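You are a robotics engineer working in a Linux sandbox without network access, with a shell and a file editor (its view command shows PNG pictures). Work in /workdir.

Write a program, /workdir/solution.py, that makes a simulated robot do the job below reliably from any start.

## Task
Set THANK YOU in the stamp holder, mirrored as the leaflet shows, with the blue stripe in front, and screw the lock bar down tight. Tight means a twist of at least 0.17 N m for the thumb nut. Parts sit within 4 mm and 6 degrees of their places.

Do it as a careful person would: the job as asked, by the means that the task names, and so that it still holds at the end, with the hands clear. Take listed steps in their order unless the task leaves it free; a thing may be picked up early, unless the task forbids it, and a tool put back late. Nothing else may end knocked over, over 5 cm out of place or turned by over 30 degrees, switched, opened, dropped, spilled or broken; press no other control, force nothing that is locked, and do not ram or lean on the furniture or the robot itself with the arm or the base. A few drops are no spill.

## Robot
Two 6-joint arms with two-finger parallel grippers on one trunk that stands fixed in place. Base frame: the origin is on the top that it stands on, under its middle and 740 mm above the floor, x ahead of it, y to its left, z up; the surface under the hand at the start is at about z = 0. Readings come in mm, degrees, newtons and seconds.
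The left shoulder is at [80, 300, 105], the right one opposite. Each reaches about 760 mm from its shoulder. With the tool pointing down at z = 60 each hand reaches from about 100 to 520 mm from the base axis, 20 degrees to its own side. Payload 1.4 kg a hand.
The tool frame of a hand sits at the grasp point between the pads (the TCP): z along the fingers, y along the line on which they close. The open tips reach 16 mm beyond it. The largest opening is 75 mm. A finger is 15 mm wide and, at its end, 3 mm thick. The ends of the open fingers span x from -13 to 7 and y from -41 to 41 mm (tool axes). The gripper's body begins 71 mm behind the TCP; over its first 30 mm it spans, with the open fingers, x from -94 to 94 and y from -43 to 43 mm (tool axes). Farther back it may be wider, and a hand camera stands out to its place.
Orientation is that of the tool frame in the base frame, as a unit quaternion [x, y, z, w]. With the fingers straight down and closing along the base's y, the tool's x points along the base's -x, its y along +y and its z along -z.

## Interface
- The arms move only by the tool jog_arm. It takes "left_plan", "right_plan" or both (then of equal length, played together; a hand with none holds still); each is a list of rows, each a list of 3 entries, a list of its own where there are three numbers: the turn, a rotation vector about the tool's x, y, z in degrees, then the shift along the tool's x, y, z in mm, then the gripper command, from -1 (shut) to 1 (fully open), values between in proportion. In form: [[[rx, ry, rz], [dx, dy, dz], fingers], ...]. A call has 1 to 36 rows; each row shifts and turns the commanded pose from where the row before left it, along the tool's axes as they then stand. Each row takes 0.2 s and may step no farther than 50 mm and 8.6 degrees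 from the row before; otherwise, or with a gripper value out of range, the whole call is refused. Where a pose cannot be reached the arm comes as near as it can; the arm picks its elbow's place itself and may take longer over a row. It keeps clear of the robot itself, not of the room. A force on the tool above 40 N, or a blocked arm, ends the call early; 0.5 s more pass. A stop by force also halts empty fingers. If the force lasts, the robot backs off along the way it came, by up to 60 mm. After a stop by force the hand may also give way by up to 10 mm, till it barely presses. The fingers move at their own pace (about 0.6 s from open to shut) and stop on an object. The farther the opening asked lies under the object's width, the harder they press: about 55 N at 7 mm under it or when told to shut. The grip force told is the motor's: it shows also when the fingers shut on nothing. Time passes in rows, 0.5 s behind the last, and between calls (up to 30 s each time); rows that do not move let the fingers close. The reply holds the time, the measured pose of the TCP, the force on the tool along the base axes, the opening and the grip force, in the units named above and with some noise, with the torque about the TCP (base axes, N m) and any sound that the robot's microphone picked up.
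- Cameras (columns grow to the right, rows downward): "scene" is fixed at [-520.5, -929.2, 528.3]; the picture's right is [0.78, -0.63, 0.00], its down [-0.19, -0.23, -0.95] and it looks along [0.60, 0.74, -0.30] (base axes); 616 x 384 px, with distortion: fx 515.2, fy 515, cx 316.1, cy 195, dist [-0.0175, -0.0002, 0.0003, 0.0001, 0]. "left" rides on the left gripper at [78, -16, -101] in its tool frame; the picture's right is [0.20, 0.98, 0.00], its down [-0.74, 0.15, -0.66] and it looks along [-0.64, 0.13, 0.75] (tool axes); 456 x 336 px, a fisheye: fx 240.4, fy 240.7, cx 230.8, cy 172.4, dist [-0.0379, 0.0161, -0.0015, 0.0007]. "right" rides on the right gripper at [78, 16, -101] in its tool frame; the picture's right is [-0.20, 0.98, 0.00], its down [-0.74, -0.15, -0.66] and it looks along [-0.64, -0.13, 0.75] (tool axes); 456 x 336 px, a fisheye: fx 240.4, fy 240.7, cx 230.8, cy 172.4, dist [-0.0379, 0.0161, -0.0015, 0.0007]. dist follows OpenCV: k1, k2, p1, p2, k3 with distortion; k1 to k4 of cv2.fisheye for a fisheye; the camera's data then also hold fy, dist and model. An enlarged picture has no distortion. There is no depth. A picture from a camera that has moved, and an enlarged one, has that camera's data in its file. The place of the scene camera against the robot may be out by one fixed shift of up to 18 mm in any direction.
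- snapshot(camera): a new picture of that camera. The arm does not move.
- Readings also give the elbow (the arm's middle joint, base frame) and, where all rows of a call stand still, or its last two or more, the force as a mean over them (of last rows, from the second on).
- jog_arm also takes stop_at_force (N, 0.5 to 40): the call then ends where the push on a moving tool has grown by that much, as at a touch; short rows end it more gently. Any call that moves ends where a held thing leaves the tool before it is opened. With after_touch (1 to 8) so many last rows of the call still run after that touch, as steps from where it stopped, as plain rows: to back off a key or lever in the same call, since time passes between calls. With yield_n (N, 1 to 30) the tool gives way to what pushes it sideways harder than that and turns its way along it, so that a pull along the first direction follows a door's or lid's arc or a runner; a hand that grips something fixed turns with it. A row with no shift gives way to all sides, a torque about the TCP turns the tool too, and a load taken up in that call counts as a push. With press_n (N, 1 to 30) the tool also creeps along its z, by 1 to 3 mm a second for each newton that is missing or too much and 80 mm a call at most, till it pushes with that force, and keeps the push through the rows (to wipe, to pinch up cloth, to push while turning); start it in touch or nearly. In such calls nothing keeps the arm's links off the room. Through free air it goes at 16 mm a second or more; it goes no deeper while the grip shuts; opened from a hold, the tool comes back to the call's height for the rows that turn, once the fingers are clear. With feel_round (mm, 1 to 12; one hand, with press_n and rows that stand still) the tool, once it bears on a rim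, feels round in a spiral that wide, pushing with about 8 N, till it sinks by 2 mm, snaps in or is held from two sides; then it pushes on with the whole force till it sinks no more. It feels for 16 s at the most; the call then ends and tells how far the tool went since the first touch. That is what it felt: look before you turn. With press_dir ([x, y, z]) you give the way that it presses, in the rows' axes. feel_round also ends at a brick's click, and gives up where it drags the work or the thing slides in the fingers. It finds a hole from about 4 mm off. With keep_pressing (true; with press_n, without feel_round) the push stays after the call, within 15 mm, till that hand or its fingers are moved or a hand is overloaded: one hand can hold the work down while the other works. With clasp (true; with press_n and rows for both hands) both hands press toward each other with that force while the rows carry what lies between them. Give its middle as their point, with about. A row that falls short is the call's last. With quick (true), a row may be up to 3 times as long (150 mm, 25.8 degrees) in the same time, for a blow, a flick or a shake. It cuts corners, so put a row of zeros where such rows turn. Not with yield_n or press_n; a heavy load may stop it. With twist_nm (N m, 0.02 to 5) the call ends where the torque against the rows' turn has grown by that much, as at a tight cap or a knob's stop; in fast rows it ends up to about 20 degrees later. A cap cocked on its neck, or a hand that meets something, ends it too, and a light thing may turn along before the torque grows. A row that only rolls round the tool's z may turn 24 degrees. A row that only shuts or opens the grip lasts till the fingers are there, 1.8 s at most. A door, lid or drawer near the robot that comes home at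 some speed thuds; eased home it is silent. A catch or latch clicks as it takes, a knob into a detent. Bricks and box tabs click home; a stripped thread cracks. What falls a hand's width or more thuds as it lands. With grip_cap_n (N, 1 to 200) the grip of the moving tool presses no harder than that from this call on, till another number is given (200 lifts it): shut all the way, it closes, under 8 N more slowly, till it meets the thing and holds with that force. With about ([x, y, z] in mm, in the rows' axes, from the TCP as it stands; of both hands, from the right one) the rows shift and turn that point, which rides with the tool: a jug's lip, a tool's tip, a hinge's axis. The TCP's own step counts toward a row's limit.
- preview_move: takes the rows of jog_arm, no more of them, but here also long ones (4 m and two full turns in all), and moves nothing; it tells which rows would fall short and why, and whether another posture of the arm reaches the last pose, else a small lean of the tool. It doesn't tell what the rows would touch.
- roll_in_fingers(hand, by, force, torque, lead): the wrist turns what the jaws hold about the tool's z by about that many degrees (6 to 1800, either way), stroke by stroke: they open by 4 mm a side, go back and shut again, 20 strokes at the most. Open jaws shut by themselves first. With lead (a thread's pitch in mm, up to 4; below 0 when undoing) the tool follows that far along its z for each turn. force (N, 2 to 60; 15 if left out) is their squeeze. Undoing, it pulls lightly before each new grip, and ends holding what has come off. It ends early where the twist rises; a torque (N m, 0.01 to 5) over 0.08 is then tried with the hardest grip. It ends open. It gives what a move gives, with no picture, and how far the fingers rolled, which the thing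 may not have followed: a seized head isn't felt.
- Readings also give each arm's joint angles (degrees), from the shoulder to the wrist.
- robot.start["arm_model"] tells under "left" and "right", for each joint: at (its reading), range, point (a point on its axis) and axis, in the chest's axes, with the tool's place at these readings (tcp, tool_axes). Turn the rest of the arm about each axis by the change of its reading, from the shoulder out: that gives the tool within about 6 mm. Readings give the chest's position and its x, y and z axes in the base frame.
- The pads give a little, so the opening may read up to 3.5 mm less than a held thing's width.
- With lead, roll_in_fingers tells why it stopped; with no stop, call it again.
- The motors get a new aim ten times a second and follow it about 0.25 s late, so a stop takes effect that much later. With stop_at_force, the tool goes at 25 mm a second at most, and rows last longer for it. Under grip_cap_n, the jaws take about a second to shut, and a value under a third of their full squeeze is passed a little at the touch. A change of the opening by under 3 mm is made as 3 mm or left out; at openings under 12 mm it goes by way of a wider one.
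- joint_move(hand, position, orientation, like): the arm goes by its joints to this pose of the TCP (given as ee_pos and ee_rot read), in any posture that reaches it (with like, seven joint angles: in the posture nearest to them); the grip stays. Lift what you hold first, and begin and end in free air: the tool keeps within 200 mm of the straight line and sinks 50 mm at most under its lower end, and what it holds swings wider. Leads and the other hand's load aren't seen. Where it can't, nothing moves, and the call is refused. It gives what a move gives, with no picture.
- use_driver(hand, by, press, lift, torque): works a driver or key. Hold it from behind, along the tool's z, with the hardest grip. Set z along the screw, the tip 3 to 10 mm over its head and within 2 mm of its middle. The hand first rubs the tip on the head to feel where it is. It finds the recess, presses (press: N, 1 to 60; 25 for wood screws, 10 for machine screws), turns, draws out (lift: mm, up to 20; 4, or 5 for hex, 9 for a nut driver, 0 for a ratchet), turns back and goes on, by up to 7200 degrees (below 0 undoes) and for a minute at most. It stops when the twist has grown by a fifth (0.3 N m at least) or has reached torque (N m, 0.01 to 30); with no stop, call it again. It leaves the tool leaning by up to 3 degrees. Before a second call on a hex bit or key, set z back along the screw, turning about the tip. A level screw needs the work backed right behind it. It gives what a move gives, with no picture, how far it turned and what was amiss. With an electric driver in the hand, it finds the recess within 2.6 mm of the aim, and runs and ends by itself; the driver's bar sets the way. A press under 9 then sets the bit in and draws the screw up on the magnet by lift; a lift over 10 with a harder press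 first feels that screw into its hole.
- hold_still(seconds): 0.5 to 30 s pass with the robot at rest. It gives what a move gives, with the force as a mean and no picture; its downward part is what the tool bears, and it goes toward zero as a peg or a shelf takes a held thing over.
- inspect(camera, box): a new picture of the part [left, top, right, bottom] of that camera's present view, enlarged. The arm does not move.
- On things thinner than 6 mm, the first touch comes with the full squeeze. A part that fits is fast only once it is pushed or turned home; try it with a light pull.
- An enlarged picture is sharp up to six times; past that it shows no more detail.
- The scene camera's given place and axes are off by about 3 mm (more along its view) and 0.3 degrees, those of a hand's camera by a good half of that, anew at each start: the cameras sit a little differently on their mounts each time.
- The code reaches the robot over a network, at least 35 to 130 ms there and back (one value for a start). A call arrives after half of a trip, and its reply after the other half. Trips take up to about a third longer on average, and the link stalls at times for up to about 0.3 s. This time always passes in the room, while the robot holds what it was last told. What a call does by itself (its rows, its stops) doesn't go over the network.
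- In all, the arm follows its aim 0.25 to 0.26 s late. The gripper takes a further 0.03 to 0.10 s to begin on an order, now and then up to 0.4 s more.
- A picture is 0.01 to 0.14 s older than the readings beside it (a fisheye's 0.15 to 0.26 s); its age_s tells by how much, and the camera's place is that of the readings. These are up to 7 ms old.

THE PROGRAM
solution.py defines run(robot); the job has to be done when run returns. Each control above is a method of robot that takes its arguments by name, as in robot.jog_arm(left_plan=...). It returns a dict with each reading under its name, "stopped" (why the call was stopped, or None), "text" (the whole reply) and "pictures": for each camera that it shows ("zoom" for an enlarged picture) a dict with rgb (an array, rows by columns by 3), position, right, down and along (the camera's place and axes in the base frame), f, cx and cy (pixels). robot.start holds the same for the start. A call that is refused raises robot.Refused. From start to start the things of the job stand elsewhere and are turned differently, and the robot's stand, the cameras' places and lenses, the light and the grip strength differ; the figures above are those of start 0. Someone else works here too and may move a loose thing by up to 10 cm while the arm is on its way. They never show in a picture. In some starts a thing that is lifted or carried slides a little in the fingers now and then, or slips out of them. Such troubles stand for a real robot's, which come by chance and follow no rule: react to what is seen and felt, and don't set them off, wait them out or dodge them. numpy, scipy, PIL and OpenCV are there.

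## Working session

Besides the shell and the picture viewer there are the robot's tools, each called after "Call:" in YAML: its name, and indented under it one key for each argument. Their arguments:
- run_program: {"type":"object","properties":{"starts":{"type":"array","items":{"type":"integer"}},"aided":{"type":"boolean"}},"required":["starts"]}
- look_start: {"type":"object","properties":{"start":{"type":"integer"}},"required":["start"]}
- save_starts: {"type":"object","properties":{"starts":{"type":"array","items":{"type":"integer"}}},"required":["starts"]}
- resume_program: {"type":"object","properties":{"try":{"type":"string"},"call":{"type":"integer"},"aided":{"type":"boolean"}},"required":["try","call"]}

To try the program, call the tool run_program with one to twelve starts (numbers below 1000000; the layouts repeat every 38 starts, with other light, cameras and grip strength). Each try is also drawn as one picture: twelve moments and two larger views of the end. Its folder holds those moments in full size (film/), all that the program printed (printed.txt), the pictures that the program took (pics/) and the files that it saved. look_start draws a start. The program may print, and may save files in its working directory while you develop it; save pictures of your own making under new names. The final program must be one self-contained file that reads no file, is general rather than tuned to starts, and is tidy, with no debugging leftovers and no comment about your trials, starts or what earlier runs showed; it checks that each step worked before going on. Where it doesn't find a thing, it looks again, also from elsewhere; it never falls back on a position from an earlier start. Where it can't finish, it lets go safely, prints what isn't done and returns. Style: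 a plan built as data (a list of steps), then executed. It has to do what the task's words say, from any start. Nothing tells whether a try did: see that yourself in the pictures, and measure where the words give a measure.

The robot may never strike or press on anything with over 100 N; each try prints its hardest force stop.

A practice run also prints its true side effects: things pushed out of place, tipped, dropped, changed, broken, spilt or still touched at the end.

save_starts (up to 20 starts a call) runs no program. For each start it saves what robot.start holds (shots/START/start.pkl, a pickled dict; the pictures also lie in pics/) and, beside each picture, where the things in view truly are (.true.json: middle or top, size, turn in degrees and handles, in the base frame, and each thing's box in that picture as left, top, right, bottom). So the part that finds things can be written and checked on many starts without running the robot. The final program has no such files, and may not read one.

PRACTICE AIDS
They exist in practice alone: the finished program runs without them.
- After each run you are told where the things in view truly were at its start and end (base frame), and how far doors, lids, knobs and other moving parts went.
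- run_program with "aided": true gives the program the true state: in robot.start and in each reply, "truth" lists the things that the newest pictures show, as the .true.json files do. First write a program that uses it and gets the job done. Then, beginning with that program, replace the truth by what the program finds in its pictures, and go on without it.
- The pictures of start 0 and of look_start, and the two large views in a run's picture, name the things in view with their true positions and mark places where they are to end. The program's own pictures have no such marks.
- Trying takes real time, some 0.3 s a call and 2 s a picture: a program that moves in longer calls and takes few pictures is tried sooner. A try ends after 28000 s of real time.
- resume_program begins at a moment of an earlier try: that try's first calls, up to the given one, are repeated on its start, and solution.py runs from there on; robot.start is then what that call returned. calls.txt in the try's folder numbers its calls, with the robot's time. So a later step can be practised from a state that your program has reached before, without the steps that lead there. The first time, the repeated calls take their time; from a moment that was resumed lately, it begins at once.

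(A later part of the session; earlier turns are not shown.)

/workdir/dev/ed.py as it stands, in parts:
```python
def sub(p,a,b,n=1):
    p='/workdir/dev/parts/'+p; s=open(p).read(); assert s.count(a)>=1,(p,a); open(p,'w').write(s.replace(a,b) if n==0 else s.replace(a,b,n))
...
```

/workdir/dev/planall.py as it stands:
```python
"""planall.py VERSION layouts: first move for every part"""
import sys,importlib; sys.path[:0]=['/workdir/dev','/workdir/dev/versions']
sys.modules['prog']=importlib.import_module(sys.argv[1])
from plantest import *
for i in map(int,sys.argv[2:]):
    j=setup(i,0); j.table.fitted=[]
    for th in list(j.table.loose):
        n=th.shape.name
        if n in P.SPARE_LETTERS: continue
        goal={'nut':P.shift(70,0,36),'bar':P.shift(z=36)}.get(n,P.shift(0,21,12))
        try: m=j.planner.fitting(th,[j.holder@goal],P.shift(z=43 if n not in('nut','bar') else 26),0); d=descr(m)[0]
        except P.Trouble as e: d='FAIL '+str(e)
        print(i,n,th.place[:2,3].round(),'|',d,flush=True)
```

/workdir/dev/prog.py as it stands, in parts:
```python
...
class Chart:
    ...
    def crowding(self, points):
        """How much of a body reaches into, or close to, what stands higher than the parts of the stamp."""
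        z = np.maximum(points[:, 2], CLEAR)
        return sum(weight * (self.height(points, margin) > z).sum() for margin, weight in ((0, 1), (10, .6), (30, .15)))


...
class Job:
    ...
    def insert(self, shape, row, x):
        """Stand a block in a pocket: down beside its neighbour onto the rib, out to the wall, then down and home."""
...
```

```bash
cd /workdir && grep -n "crowding\|hand_points" dev/parts/*.py; cat dev/parts/85_job.py
```

```text
dev/parts/70_table.py:50:    def crowding(self, points):
dev/parts/75_plan.py:11:def hand_points(opening):
dev/parts/75_plan.py:78:        points = arm.body_at(joints[0], hand_points(opening))
dev/parts/75_plan.py:79:        if gap < -3 or (clear := clearance(points, boxes)) < -1.5 or (crowding := self.table.chart.crowding(points)) > 14:
dev/parts/75_plan.py:84:                + .3 * max(5 - clear, 0) ** 2 + crowding)
dev/parts/85_job.py:38:        points = hand_points(arm.width)
dev/parts/85_job.py:61:            return sum(self.table.chart.crowding(p) + max(CLEAR - 8 - p[:, 2].min(), 0) for p in bodies) + .3 * len(route)
dev/parts/85_job.py:120:                    goal = next((q for q in places if self.table.chart.crowding(arm.body_at(q, hand_points(FULL_OPENING))) < 2), None)
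dev/parts/85_job.py:235:        gap = clearance(apply(move.source @ grasp.reach, hand_points(grasp.width + 8)), self.table.obstacles(move.source))
# ----------------------------------------------------------------- the job

def folded(swing, glance=0):
    """Joint angles of a raised, drawn-in arm; at glance 1 or -1 its camera looks straight down, inward or outward."""
    return np.array([swing, -5, 90 + 7 * abs(glance), 84, 90 - 35 * glance, 90 * glance], float)


SURVEY = [(-35, -1), (0, -1), (35, -1), (65, -1), (35, 1), (0, 1), (-35, 1), (-65, 1)]
LEVERS = np.array([9, 9, 6, 4, 3, 2.5])     # about how far a degree of each joint moves the hand
BACK, FRONT = 1, -1
RUBBING, TIGHT = .14, .38       # torques in N m as read; the wrist's own friction makes up to 0.1 of them


class Job:
    """The skills that the plan's steps are made of."""

    def __init__(self, robot):
        self.robot, self.calibration = robot, Calibration()
        self.arms = [Arm(robot, name, self.calibration) for name in SIDES]
        self.table = Table(self.calibration)
        self.eyes, self.planner = Eyes(self.table), Planner(self.table, self.arms)
        self.arm = None
        self.left_at = None     # where a thing last left the fingers without standing in a known place
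        self.surveys, self.leeway = 0, 30
        self.holder_lost, self.holder_sought = False, None      # the latter: with how many things fitted

    @property
    def holder(self):
        return self.calibration.holder

    @property
    def load(self):
        return self.arm and self.arm.load

    # Getting about

    def moving_points(self, arm):
        points = hand_points(arm.width)
        return np.vstack([points, apply(self.load.held, body_points(self.load.shape))]) if self.load else points

    def rise(self, arm):
        """Go up till the hand and its load are above the parts of the stamp."""
        missing = CLEAR - apply(arm.tool, self.moving_points(arm))[:, 2].min()
        if missing > 0:
            arm.follow([arm.above(arm.tool, z) for z in np.linspace(0, missing, 5)[1:]], .25)

    def travel(self, arm, goal, then=None):
        """Go to these joint angles by the way that keeps best clear of everything.

        If the tool is to go on to the pose then, there has to be room for it there.
        """
        self.use(arm)
        self.rise(arm)
        points = self.moving_points(arm)

        def stops(route, count):
            return [q for a, b in zip([arm.q] + route, route) for q in np.linspace(a, b, count(a, b) + 1)[1:]]

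        def risk(route):
            bodies = [arm.body_at(q, points) for q in stops(route, lambda a, b: int(abs((b - a) * LEVERS).max() / 25) + 1)]
            return sum(self.table.chart.crowding(p) + max(CLEAR - 8 - p[:, 2].min(), 0) for p in bodies) + .3 * len(route)

        routes = [[goal]]
        for least in ((130,), (170,), (215,), (100, 220), (170, 220)):
            with contextlib.suppress(Trouble):
                start, end = arm.raised(arm.tool, *least), arm.raised(arm.tool_at(goal), *least)
                routes += [[start, end, goal], [start, folded(min(start[0], 45)), folded(min(end[0], 45)), end, goal]]
        work = [] if then is None else [arm.joints_near(then)]
        arm.find_aim()
        for route in sorted(routes, key=risk):
            path = stops(route, lambda a, b: 30 // len(route))
            passed = arm.passable(path + work)
            if passed == len(path + work):
                return arm.follow(route)
            if passed >= len(path):
                break
        self.planner.avoid(arm, arm.tool_at(goal) if then is None else then, 15)
        raise Blocked("the robot itself is in the way")

    def use(self, arm):
        """Only one arm works at a time; the other waits folded."""
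        if self.arm not in (arm, None):
            self.travel(self.arm, PARKED)
        self.arm = arm

    # Finding the things

    def unfold(self):
        for arm in self.arms:
            arm.follow([arm.raised(arm.tool, z) for z in np.linspace(arm.tool[2, 3], TALLEST + 40, 5)[1:]], .3)
            arm.opening = 0
            arm.follow([folded(arm.q[0]), PARKED])

    def survey(self):
        """Look over the whole table from above, from other places each time."""
        self.use(None)
        offset = (0, 17, -12, 8)[self.surveys % 4]
        self.surveys += 1
        views, seen = [], []
        for arm in self.arms:
            arm.opening = 0
            for swing, glance in SURVEY:
                arm.follow([folded(swing + offset, glance)])
                views.append(self.eyes.scan(arm, seen))
            arm.follow([PARKED])
        if not self.eyes.has_holder:
            raise Trouble("no holder to be seen")
        self.table.loose = []
        for camera, shape, sight in seen:
            self.table.note(shape, standing(camera(), shape, sight), sight.score)
        self.table.chart = Chart(views, [(thing.shape, thing.place) for thing in self.table.loose] + [(HOLDER, self.holder)])

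    def viewpoints(self, point, lowest=95):
        """Bring a camera over a point from one side after another, with the nearer arm first; gives the arm each time."""
        for arm in sorted(self.arms, key=lambda arm: norm(point - arm_foot(arm.side)[:2])):
            x, y = point - arm_foot(arm.side)[:2]
            for roll, low in ((0, lowest + 25), (-70, lowest), (70, lowest)) if np.hypot(x, y) < 560 else ():
                with contextlib.suppress(Blocked):
                    places = (arm.joints_near(tool_down(*point, z, np.degrees(np.arctan2(y, x)) + roll)) for z in range(low, 230, 30))
                    goal = next((q for q in places if self.table.chart.crowding(arm.body_at(q, hand_points(FULL_OPENING))) < 2), None)
                    if goal is not None:
                        arm.opening = FULL_OPENING
                        self.travel(arm, goal)
                        yield arm

    def cameras(self, point):
        """The working arm as it stands, then the viewpoints."""
        return itertools.chain([self.arm] if self.arm and norm(self.arm.tool[:2, 3] - point) < 100 else [], self.viewpoints(point))

    def calibrate(self):
        """Each arm looks at the holder from three sides, which tells how it differs from its readings."""
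        for arm in self.viewpoints(self.holder[:2, 3]):
            self.eyes.see_holder(arm, reach=10)

    def check_holder(self, arm, covers=(), reach=5):
        """Look at the holder; if it does not show from here, it first has to be seen from elsewhere."""
        if not self.eyes.see_holder(arm, covers, reach) and self.holder_sought != len(self.table.fitted):
            self.holder_lost = True
            raise Trouble("the holder is not to be seen")

    def seek_holder(self):
        if not any(self.eyes.see_holder(arm, reach=10) for arm in self.viewpoints(self.holder[:2, 3])):
            self.survey()
        self.holder_lost, self.holder_sought = False, len(self.table.fitted)

    def search(self, shape, point):
        """Look round a point from one side after another; tells whether that has shown one more thing of this shape."""
        known = len(self.table.candidates(shape))
        for arm in self.cameras(point):
            self.eyes.look_round(arm, point, shape is BAR)
            if len(self.table.candidates(shape)) > known:
                return True
        return False

    def find_stray(self, solid, point):
        """Look at a point from all sides; gives the pose of a solid that lies on or against a known thing there, or None."""
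        views = []
        for arm in self.viewpoints(point, 125):
            self.eyes.see_holder(arm)
            self.eyes.see_blocks(arm, self.row_of(FRONT) + self.row_of(BACK))
            views += filter(None, [arm.zoom(square(point, 100))])
        if len(views) < 2:
            return None
        stuffs = [stuff_in(view, solid, self.eyes.known_in(view)) for view in views]
        place, fit = Space(point, views, stuffs, self.table.all_boxes()).best_pose(solid)
        return place if fit > .12 else None

    def retrieve(self, shape, point):
        """If a thing has fallen on or against another near this point, bring it to the bare table."""
        solid = SOLIDS[shape]
        place = self.find_stray(solid, point)
        if place is None:
            return
        self.left_at = place[:2, 3]
        arm, tool, width = self.planner.pinch(solid, place)
        self.planner.avoid(arm, tool, 2)
        arm.opening = width + 12
        self.travel(arm, arm.joints_near(shift(z=25) @ tool @ shift(z=-25)), tool)
        self.eyes.see_holder(arm)
        arm.ease(tool @ shift(z=-24), tool @ shift(z=-23), tool, step=4)
        if abs(arm.miss(tool)[3:]).max() > 7:
            raise Trouble("the fingers did not get round it")
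        arm.grip(0, grip_cap_n=200)
        lying, foot = solid.as_it_lies(place)
        held = inv(arm.tool) @ foot
        arm.slide(shift(z=CLEAR - foot[2, 3]) @ arm.tool, speed=.2)
        if arm.width < 7:
            raise Trouble("the grip missed it")
        arm.load = Load(arm, lying, held)
        self.set_down(spot := self.planner.spot_for(arm.load))
        self.table.forget(spot)
        self.left_at = None
        self.search(shape, spot[:2, 3])

    def locate(self, shape):
        """The likeliest loose thing of this shape; one that has gone astray is sought ever more widely."""
        point, self.left_at = self.left_at, None
        if point is not None and not self.search(shape, point):
            self.retrieve(shape, point)
        if not self.table.candidates(shape):
            self.survey()
        if not self.table.candidates(shape):
            self.retrieve(shape, self.holder[:2, 3])
        if not self.table.candidates(shape):
            raise Trouble("it is nowhere to be seen")
        return self.table.candidates(shape)[0]

    # Taking and setting down

    def approach(self, thing, move):
        """Go above a thing and look; tells whether it lies as the move expects."""
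        arm, shape = move.grasp.arm, thing.shape
        self.use(arm)
        arm.opening = move.grasp.width + 16
        tool = move.source @ move.grasp.reach
        self.travel(arm, arm.above(tool, CLEAR - 5), tool)
        self.table.loose.remove(thing)
        seen = self.eyes.look_over(arm, thing.place[:2, 3], 55)
        found = [other for other in seen if other.shape is shape]
        if (shape in (BAR, BAR_ON_SIDE) + ROUND or thing.weight > 2) and not found and all(apart(other.place, thing.place) > 14 for other in seen) \
                and (place := self.eyes.measure(arm, shape, move.source, 8)) is not None:
            found = [self.table.note(shape, place, 2)]
        for other in found:
            place = min(copies(shape, other.place), key=lambda place: abs(yaw_of(inv(move.source) @ place)))
            if apart(place, move.source) < 15 and abs(yaw_of(inv(move.source) @ place)) < 16:
                move.source = flat(*place[:2, 3], yaw_of(move.source if shape in ROUND else place))
                return True
        if not found:
            self.planner.avoid(arm, tool, 4)
            self.left_at = thing.place[:2, 3]
        return False

    def take(self, shape, move):
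        arm, grasp = move.grasp.arm, move.grasp
        gap = clearance(apply(move.source @ grasp.reach, hand_points(grasp.width + 8)), self.table.obstacles(move.source))
        arm.opening = grasp.width + 8 + 2 * np.clip((gap - 2) / 2, 0, 3)
        arm.slide(APPROACH @ move.source @ grasp.reach, speed=.4)
        place = self.eyes.measure(arm, shape, move.source)
        if place is None:
            raise Trouble("it is not there any more")
        place = flat(*place[:2, 3], yaw_of(move.source if shape in ROUND else place))
        tool = place @ grasp.reach
        if arm.can_jiggle(tool):
            arm.ease(shift(z=-4) @ APPROACH @ tool, shift(z=-5) @ APPROACH @ tool, tool, step=4)
            if abs(arm.tool[2, 3] - tool[2, 3]) < 6:
                arm.settle(place, inv(grasp.reach), np.array([3, 3, 3, 1.5, 1.5, 1.5]), 2)
        else:
            with contextlib.suppress(Interrupted):
                arm.slide(tool, speed=.1)
        if abs(arm.miss(place, inv(grasp.reach))[3:]).max() > 4.5:
            raise Trouble("the fingers did not get round it")
        arm.grip(0, grip_cap_n=200)
        if abs(arm.width + .8 - grasp.width) > (6 if shape in FALLEN_BLOCKS else 3.2):
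            raise Trouble("the grip missed it")
        held = inv(arm.tool) @ tool @ inv(grasp.pose)
        held[1, 3] -= apply(held, (0, 0, shape.grip_height))[1]
        self.table.forget(place)
        arm.load = Load(arm, shape, held)

    def pick_up(self, thing, move):
        """Lift a thing as the move says; tells whether that was possible."""
        try:
            if not self.approach(thing, move):
                return False
            self.take(thing.shape, move)
        except Trouble as trouble:
            self.planner.avoid(move.grasp.arm, move.source @ move.grasp.reach, 8)
            if isinstance(trouble, Blocked):
                return False
            raise
        self.rise(self.arm)
        self.load.look()
        return True

    def let_go(self, gap):
        """Open the fingers by this much on each side, and lift the hand."""
        arm = self.arm
        arm.grip(arm.width + 1 + 2 * gap)
        arm.load = None
        if abs(arm.tool[2, 1]) > .6:    # one finger is under the thing
            arm.slide(arm.tool @ shift(z=-15), speed=.2)
        self.rise(arm)

    def set_down(self, place):
        load, arm = self.load, self.arm
        self.travel(arm, arm.joints_near(shift(z=CLEAR) @ place @ inv(load.held)), place @ inv(load.held))
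        known = load.look()
        self.eyes.look_over(arm, place[:2, 3], 70)
        if clearance(apply(shift(z=4) @ place @ inv(load.held), self.moving_points(arm)), self.table.obstacles()) < 0:
            raise Trouble("its place on the table is taken")
        arm.follow([arm.joints_near(shift(z=z) @ place @ inv(load.held)) for z in (45, 30, 15)], .3)
        arm.ease(shift(z=-2) @ place @ inv(load.held), step=4)
        if self.height() > place[2, 3] + 12:
< truncated lines 303-334 >
...l_at(yaw), shift(z=15), 34, []) for yaw in range(0, 360, 10)}
            for worth, start, end in strokes:
                worst = max(efforts[yaw % 360] for yaw in range(min(start, end), max(start, end) + 1, 10))
                best = max(best, (worth / (1 + worst / 15), arm, start, end), key=lambda option: option[0])
        if best[1] is None:
            raise Trouble("it is out of reach")
        return best[1:]

    def make_room(self):
        """Take the stamp's parts out of the circle that the holder sweeps; tells whether that is clear now."""
        for _ in range(10):
            near = [thing for thing in self.table.loose if SWEPT_RADIUS > norm(
                apply(thing.place, body_points(thing.shape))[:, :2] - self.holder[:2, 3], 1).min()]
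            if not near or any(thing.shape.name in SPARE_LETTERS for thing in near):
                return not near
            move = self.planner.aside(near[0], box((-SWEPT_RADIUS,) * 3, (SWEPT_RADIUS,) * 3, flat(*self.holder[:2, 3], 0)))
            if self.pick_up(near[0], move):
                self.set_down(move.target)
        return False

    def face_front(self):
        """Turn the holder by its rib till the blue stripe is in front."""
        def round_rib(yaw, lift=0.0):
            return self.holder @ tool_down(0, 0, FLOOR + 7 + lift, yaw) @ PAD

        for _ in range(5):
            missing = wrap(FRONT_YAW - yaw_of(self.holder))
            if abs(missing) < self.leeway:
                return
            if not self.make_room():
                raise Trouble("there is no room to turn it")
            arm, start, end = self.best_stroke(round_rib, [(abs(missing) - abs(wrap(missing - turn)), start, start + turn)
                                                           for start in (0, 180) for turn in range(-220, 221, 10)])
            arm.opening = 2 * POCKET_INNER + 20
            self.travel(arm, arm.joints_near(round_rib(start, CLEAR - FLOOR)))
            self.check_holder(arm)
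            arm.ease(round_rib(start, 16), round_rib(start, 15), round_rib(start), step=4)
            if abs(arm.miss(round_rib(start))[3:]).max() > 4:
                raise Trouble("the fingers did not get round its rib")
            arm.grip(0, grip_cap_n=200)
            if not -4 < arm.width - 2 * POCKET_INNER < 1.5:
                raise Trouble("the grip missed its rib")
            held, self.leeway = inv(arm.tool) @ self.holder, 12
            try:
                arm.follow([arm.joints_for(round_rib(yaw)) for yaw in np.linspace(start, end, 40)[1:]], .4)
            finally:
                self.calibration.reset_holder(arm.tool @ held)
            self.let_go(7)
            self.check_holder(arm, reach=10)
        raise Trouble("it does not turn")

    # Fitting the parts

    def carrying(self, goal):
        """The pose of the tool that has the load at this place in the holder."""
        return self.holder @ goal @ inv(self.load.held)

    def height(self):
        return self.load.place[2, 3]

    def aim(self):
        """Look at the load and at the holder under it."""
        load = self.load
        known = load.look()
        slid = to_vector(inv(load.taken) @ load.held)
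        slid[3:] += np.cross(np.radians(slid[:3]), (0, 0, load.shape.grip_height))
        if not known or norm(slid[:3]) > 14 or norm(slid[3:]) > 6:
            raise Trouble("it has shifted in the fingers")
        self.check_holder(load.arm, [box(load.shape.low, load.shape.high, load.place)])

    def row_of(self, row):
        return [thing for thing in self.table.fitted if thing.place[1, 3] * row > 0]

    def confirm(self, blocks):
        """Look from one place after another till these blocks were seen to sit in their pockets; gives those that do not."""
        for arm in self.cameras(self.holder[:2, 3]):
            self.eyes.see_holder(arm)
            seen = self.eyes.see_blocks(arm, blocks)
            blocks = [block for block in blocks if block not in seen]
            if not blocks:
                break
        return blocks

    def insert(self, shape, row, x):
        """Stand a block in a pocket: down beside its neighbour onto the rib, out to the wall, then down and home."""
        middle = row * POCKET_MIDDLE
        neighbour = min(self.row_of(row), key=lambda other: abs(other.place[0, 3] - x), default=None)
        away = np.sign(x - neighbour.place[0, 3]) if neighbour else -1
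        high = away * max(away * x, away * neighbour.place[0, 3] + 24) if neighbour else min(x, LAST_LANE)
        low = np.clip(high, -LAST_LANE, LAST_LANE)
        self.fetch(shape, [shift(x, middle, FLOOR)], shift(high - x, -2.5 * row, 43), away)
        arm = self.arm

        def at(along, outward, z):
            return self.carrying(shift(along, middle + row * outward, z))

        self.travel(arm, arm.joints_near(at(high, -2.5, CLEAR)))
        for _ in range(3):
            self.aim()
            arm.ease(at(high, -2.5, 51), step=4, fading=3)
            self.aim()
            arm.ease(at(high, -2.5, 48), at(high, -2.5, 27), fading=2)
            if self.height() < 33:
                arm.ease(at(low, -2.5, 26), at(low, -2.5, 25), at(low, -2.5, 16), at(low, 3, 16), at(low, 3, 9), at(x + 1.5, 1.5, 9))
            for along, outward in ((0, 5), (1.5, 7), (-1.5, 7)):
                if FLOOR + 2 < self.height() < WALL_TOP - 2:
                    arm.ease(at(low + along, outward, self.height()), at(low + along, outward - 1, 9), at(x + 1.5, 1.5, 9))
            if self.height() < FLOOR + 3:
                self.table.fitted.append(Thing(shape, shift((inv(self.holder) @ self.load.place)[0, 3], middle, FLOOR)))
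                return self.let_go(6.5)
            arm.ease(at(low, -1, 30), at(high, -1, 55), step=4, fading=2)
        raise Trouble("it does not go in")

    def set_block(self, name, row, x):
        if not self.table.fitted_at(BLOCKS[name], x):
            self.insert(BLOCKS[name], row, x)
        block = self.table.fitted[-1]
        if self.confirm([block]):
            self.table.fitted.remove(block)
            self.left_at = (self.holder @ block.place)[:2, 3]
            raise Trouble("it does not sit in its pocket")

    def check_rows(self):
        for row in (FRONT, BACK):
            amiss = self.confirm(self.row_of(row))
            if amiss:
                raise Trouble(" and ".join(block.shape.name for block in amiss) + " not seen in place")

    def rub(self, tool_at, has_sunk):
        """Move the tool round in ever wider rings till what it presses on has sunk."""
        for radius in (1.5, 3, 4.5):
            if not has_sunk():
                self.arm.ease(*[tool_at(*rot_z(angle)[:2, 0] * radius) for angle in range(0, 361, 45)], step=1.6, fading=2)

    def thread_on(self, goal, tolerance, sight):
        """Bring the hole or holes of the load over the studs, and feel them onto them; sight takes the aim."""
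        arm, load = self.arm, self.load

        def over(height, x=0.0, y=0.0):
            return shift(x, y, STUD_TOP + height - goal[2, 3]) @ goal

        def has_sunk():
            return self.height() < STUD_TOP - 3.3

        self.travel(arm, arm.joints_near(self.carrying(over(CLEAR - STUD_TOP))))
        for _ in range(4):
            sight()
            arm.ease(self.carrying(over(8)), self.carrying(over(7)), self.carrying(over(3)), step=4)
            arm.settle(self.holder @ over(3), load.held, tolerance, 2)
            arm.ease(self.carrying(over(-6)), step=1.5, fading=3)
            self.rub(lambda x, y: self.carrying(over(-6, x, y)), has_sunk)
            arm.ease(self.carrying(over(-10)), step=2, fading=4)
            if has_sunk():
                load.look()
                foot = apply(inv(self.holder @ goal) @ load.place, corners(load.shape.low, load.shape.high)[::2])
                if foot[:, 2].max() + goal[2, 3] < STUD_TOP - 1 and norm(foot.mean(0)[:2]) < 4.5:
                    return
            arm.ease(shift(z=STUD_TOP + 6 - self.height()) @ arm.tool, self.carrying(over(20)), step=3, fading=1)
        raise Trouble("it does not go on")

    def set_bar(self):
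        if not self.table.fitted_at(BAR, 0):
            goal = self.fetch(BAR, [shift(z=STUD_TOP - 6)], shift(z=26))
            self.thread_on(goal, np.array([2, 1, .35, 1, 1, 1.5]), self.aim)
            self.table.fitted.append(Thing(BAR, shift(z=RIB_TOP)))
            self.let_go(2)

    def come_over_rib(self, x, opening):
        """Bring the fingers over this point of the rib, closing across it; gives the arm, and its pose for a height of the tips."""
        def tool_at(yaw, tips=RIB_TOP + 6):
            return self.holder @ tool_down(x, 0, tips + TIP, yaw)

        arm, yaw, _ = self.best_stroke(tool_at, [(1, yaw, yaw) for yaw in (0, 180)])
        arm.opening = opening
        self.travel(arm, arm.joints_near(tool_at(yaw, CLEAR)))
        self.check_holder(arm)
        return arm, functools.partial(tool_at, yaw)

    def bar_is_down(self):
        """Feel with the shut fingers whether the bar lies on the rib."""
        top = RIB_TOP + BAR.high[2]
        arm, tips_at = self.come_over_rib(0, 0)
        arm.ease(tips_at(52), tips_at(51), tips_at(top - 8), step=4, fading=4)
        height = arm.tool[2, 3] - TIP
        arm.ease(tips_at(54), step=6, fading=1)
        return height < top + 2.3

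    def work_down(self, x):
        """Take the bar by one end and rub it down its stud."""
        arm, tips_at = self.come_over_rib(x, 2 * BAR.high[1] + 14)
        arm.ease(tips_at(47), tips_at(46), tips_at(WALL_TOP + 2), step=4)
        if abs(arm.miss(tips_at(WALL_TOP + 2))[3:]).max() > 4:
            raise Trouble("the fingers did not get round it")
        arm.grip(0, grip_cap_n=200)
        start = arm.tool[2, 3]
        self.rub(lambda dx, dy: shift(dx, dy) @ tips_at(RIB_TOP + 1), lambda: arm.tool[2, 3] < start - 3)
        self.let_go(5)

    def seat_bar(self):
        """The bar may hang on a stud's step or a wall's edge; then work its ends down in turn."""
        for x in (STUD_X + 3, -STUD_X - 3):
            if self.bar_is_down():
                return
            self.work_down(x)
        if not self.bar_is_down():
            raise Trouble("it does not go down")

    def set_nut(self, x):
        place = shift(x, 0, THREAD_TOP)

        def sight():
            self.arm.follow([self.arm.joints_near(self.carrying(shift(z=CLEAR - THREAD_TOP) @ goal) @ shift(x=-9))])
            self.aim()
            self.eyes.see_part(self.arm, STUD, shift(x, 0, STUD_TOP), [box(NUT.low, NUT.high, self.load.place)])

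        if not self.table.fitted_at(NUT, x):
            goal = self.fetch(NUT, [place @ flat(0, 0, yaw) for yaw in (0, -25, 25)], shift(z=26))
            self.thread_on(goal, np.array([2, 2, 8, .7, .7, 1.2]), sight)
            self.table.fitted.append(Thing(NUT, place))
            self.let_go(5)
        if not any(self.eyes.see_part(arm, NUT, place) for arm in self.cameras(apply(self.holder, (x, 0, 0))[:2])):
            self.table.fitted.pop()
            self.left_at = (self.holder @ place)[:2, 3]
            raise Trouble("it does not sit on its stud")

    # Screwing down

    def round_stud(self, nut, yaw, lift=0.0):
        """The pose of the tool that has the pads round a nut; yaw counts from the holder's rib."""
        return self.holder @ nut.place @ tool_down(0, 0, NUT.grip_height + lift, yaw) @ PAD

    def twist(self, arm, nut, start, end):
        """Turn a nut clockwise from one yaw of the hand to another; gives the torque that the hand then bears."""
        yaws = np.linspace(start, end, int((start - end) / 8) + 2)
        arm.drag([arm.joints_for(self.round_stud(nut, yaw)) for yaw in yaws[1:]])
        nut.place[2, 3] = max(nut.place[2, 3] - (start - end) / 360 * PITCH, NUT_SEAT)
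        return arm.reply[arm.name + "_ft_torque"][2]

    def regrip(self, arm, nut, yaw, look):
        """Open the fingers, lift them clear, turn the hand back to yaw and take hold of the nut again."""
        if arm is not self.arm or apart(arm.tool, self.round_stud(nut, yaw)) > 12 or arm.opening > 0:
            arm.opening = 2 * NUT.radius + 8
            self.travel(arm, arm.joints_near(self.round_stud(nut, yaw, 30)))
            self.eyes.see_holder(arm)
            look = True
        else:
            arm.grip(2 * NUT.radius + 8)
            now = yaw + wrap(yaw_of(arm.tool @ inv(self.round_stud(nut, yaw))) + 135) - 135
            arm.follow([arm.joints_near(self.round_stud(nut, now, 15))], .4)
            arm.follow([arm.joints_near(self.round_stud(nut, turn, 15)) for turn in np.linspace(now, yaw, 8)], 1)
        if look and not self.eyes.see_part(arm, NUT, nut.place):
            self.check_holder(arm)
        arm.ease(self.round_stud(nut, yaw, 11), self.round_stud(nut, yaw, 10), self.round_stud(nut, yaw), step=4, fading=5)
        if abs(arm.miss(self.round_stud(nut, yaw))[3:]).max() > 4:
            raise Trouble("the fingers did not get round the nut")
        arm.grip(0, grip_cap_n=200)
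        if not -4 < arm.width - 2 * NUT.radius < 1.5:
            raise Trouble("the grip missed the nut")

    def tighten(self, x):
        """Screw a nut down stroke by stroke, till two grips in a row have met the torque."""
        nut = self.table.fitted_at(NUT, x)

        def aslant(yaw):
            return max(abs(wrap(yaw, 180)) - 25, 0)

        arm, start, end = self.best_stroke(functools.partial(self.round_stud, nut), [
            (span - 1.5 * (aslant(start) + aslant(start - span)), start, start - span)
            for start in range(0, 360, 10) for span in range(60, 240, 10)])
        was_tight = False
        for stroke in range(int(12 * 360 / (start - end))):
            self.regrip(arm, nut, start, stroke % 2 == 0)
            yaw, torque = start, RUBBING if was_tight else 0
            while yaw > end and torque < TIGHT:
                step = 7 if torque >= RUBBING else 24 if nut.place[2, 3] < NUT_SEAT + 2 else 80
                torque = self.twist(arm, nut, yaw, max(yaw - step, end))
                yaw -= step
            if torque >= TIGHT and was_tight and start - yaw < 90:
                return self.let_go(4)
            was_tight = torque >= TIGHT
        raise Trouble("it does not get tight")

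    # Ending well

    def recover(self):
        """Get the working hand free and clear, setting down what it holds."""
        arm = self.arm
        if arm is None:
            return
        arm.read(self.robot.hold_still(seconds=.5))
        if self.load and not self.load.is_there():
            self.left_at, arm.load = self.load.place[:2, 3], None
        if self.load:
            self.planner.avoid(arm, arm.tool, 1.5)
            self.set_down(self.planner.spot_for(self.load))
        elif arm.opening == 0:
            self.let_go(4)
        self.rise(arm)
        if self.holder_lost:
            self.seek_holder()

    def finish(self):
        self.holder_lost = False
        self.recover()
        self.use(None)
```

```bash
cd /workdir && sed -n 300,337p dev/parts/85_job.py; cat dev/parts/90_run.py; cat dev/ed.py; cat dev/wrapper.py; cat dev/brief.sh
```

```text
    def fetch(self, shape, goals, lift, away=0):
        """Get a thing into a hand so that it can go to one of the goals in the holder; gives that goal."""
        for _ in range(30):
            thing = self.locate(shape)
            try:
                move = self.planner.righting(thing) if thing.shape is not shape else self.planner.fitting(
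                    thing, [self.holder @ goal for goal in goals], self.holder @ lift @ inv(self.holder), away)
            except Trouble:
                self.table.loose.remove(thing)
                self.left_at = thing.place[:2, 3]
                raise
            goal = inv(self.holder) @ move.target
            if self.pick_up(thing, move):
                if move.last and thing.shape is shape:
                    return goal
                self.set_down(move.target)
        raise Trouble("it cannot be got hold of")

    # Turning the holder

    def best_stroke(self, tool_at, strokes):
        """Choose an arm and one of the strokes: each is its worth and its first and last yaw, in whole tens."""
        best = (0, None)
        for arm in self.arms:
            efforts = {yaw: self.planner.effort(arm, tool_at(yaw), shift(z=15), 34, []) for yaw in range(0, 360, 10)}
            for worth, start, end in strokes:
                worst = max(efforts[yaw % 360] for yaw in range(min(start, end), max(start, end) + 1, 10))
                best = max(best, (worth / (1 + worst / 15), arm, start, end), key=lambda option: option[0])
        if best[1] is None:
            raise Trouble("it is out of reach")
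        return best[1:]

    def make_room(self):
        """Take the stamp's parts out of the circle that the holder sweeps; tells whether that is clear now."""
        for _ in range(10):
            near = [thing for thing in self.table.loose if SWEPT_RADIUS > norm(
                apply(thing.place, body_points(thing.shape))[:, :2] - self.holder[:2, 3], 1).min()]
# ---------------------------------------------------------------- the plan

PLAN = [
    ("raise the arms", Job.unfold),
    ("find the parts", Job.survey),
    ("measure the arms against the holder", Job.calibrate),
    ("turn the blue stripe to the front", Job.face_front),
    ("set T", Job.set_block, "T", BACK, 41.1),
    ("set H", Job.set_block, "H", BACK, 21.1),
    ("set A", Job.set_block, "A", BACK, 1.1),
    ("set N", Job.set_block, "N", BACK, -18.9),
    ("set K", Job.set_block, "K", BACK, -38.9),
    ("set Y", Job.set_block, "Y", FRONT, 16.0),
    ("set O", Job.set_block, "O", FRONT, -4.0),
    ("set U", Job.set_block, "U", FRONT, -24.0),
    ("set the right heart", Job.set_block, "heart", FRONT, 41.1),
    ("set the left heart", Job.set_block, "heart", FRONT, -38.9),
    ("check both rows", Job.check_rows),
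    ("put the lock bar on", Job.set_bar),
    ("get the lock bar down onto the rib", Job.seat_bar),
    ("put the right nut on", Job.set_nut, STUD_X),
    ("put the left nut on", Job.set_nut, -STUD_X),
    ("tighten the right nut", Job.tighten, STUD_X),
    ("tighten the left nut", Job.tighten, -STUD_X),
    ("take the hands away", Job.finish),
]
DISPENSABLE = (Job.face_front, Job.check_rows, Job.seat_bar)     # the rest is still worth doing without these
ATTEMPTS = 8


def carry_out(job, title, skill, *arguments):
    """Try a step till it works; tells whether it did."""
    for _ in range(ATTEMPTS):
        try:
            skill(job, *arguments)
            return True
        except Exception as trouble:
            print(f"{title}: {trouble}")
        for _ in range(ATTEMPTS):
                job.recover()
                break
    return False


def run(robot):
    job, undone = Job(robot), []
    for title, skill, *arguments in PLAN:
        stuck = any(other not in DISPENSABLE for _, other in undone)
        if stuck and skill is not Job.finish or not carry_out(job, title, skill, *arguments):
            undone.append((title, skill))
    print("Not done: " + "; ".join(title for title, _ in undone) if undone else "THANK YOU is set and the lock bar is tight.")
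def sub(p,a,b,n=1):
    p='/workdir/dev/parts/'+p; s=open(p).read(); assert s.count(a)>=1,(p,a); open(p,'w').write(s.replace(a,b) if n==0 else s.replace(a,b,n))
def between(p,a,b,new):
    p='/workdir/dev/parts/'+p; s=open(p).read(); i=s.index(a); j=s.index(b,i) if b else len(s); open(p,'w').write(s[:i]+new+s[j:])
import sys; sys.path.insert(0,'/workdir/dev')
import prog, tracer
run=tracer.traced(prog,None)
F='^ *[0-9]+ +[0-9]+ +(holder|load|at|measure|slid|find_holder|twist|part|took|blocks|stroke)'
for d in "$@"; do echo "#### $d"; grep -v -E "$F" $d/out.txt | grep -E "RECOVER|NOT|^[a-z]|#|worked|CRAMP|SEARCH|blocked" | grep -v RECOVER | cut -c1-130 | uniq | head -${N:-14}; done
```

```bash
cd /workdir && python - <<'EOF'
import sys; sys.path.insert(0,'dev')
from ed import *
sub('70_table.py',"((0, 1), (10, .6), (30, .15))","((0, .8), (10, .5), (30, .12))")
EOF
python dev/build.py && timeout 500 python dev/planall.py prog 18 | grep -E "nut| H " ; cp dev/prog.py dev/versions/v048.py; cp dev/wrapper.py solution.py
```

```text
18 H [134. 294.] | l turn0 tilt30 sway-14 eff7.9 gaps[24 28 17] room15 DETOUR
18 nut [ 450. -191.] | r turn180 tilt0 sway0 eff0.0 gaps[154 154 154] room25 
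18 nut [ 556. -183.] | FAIL it is out of reach
```

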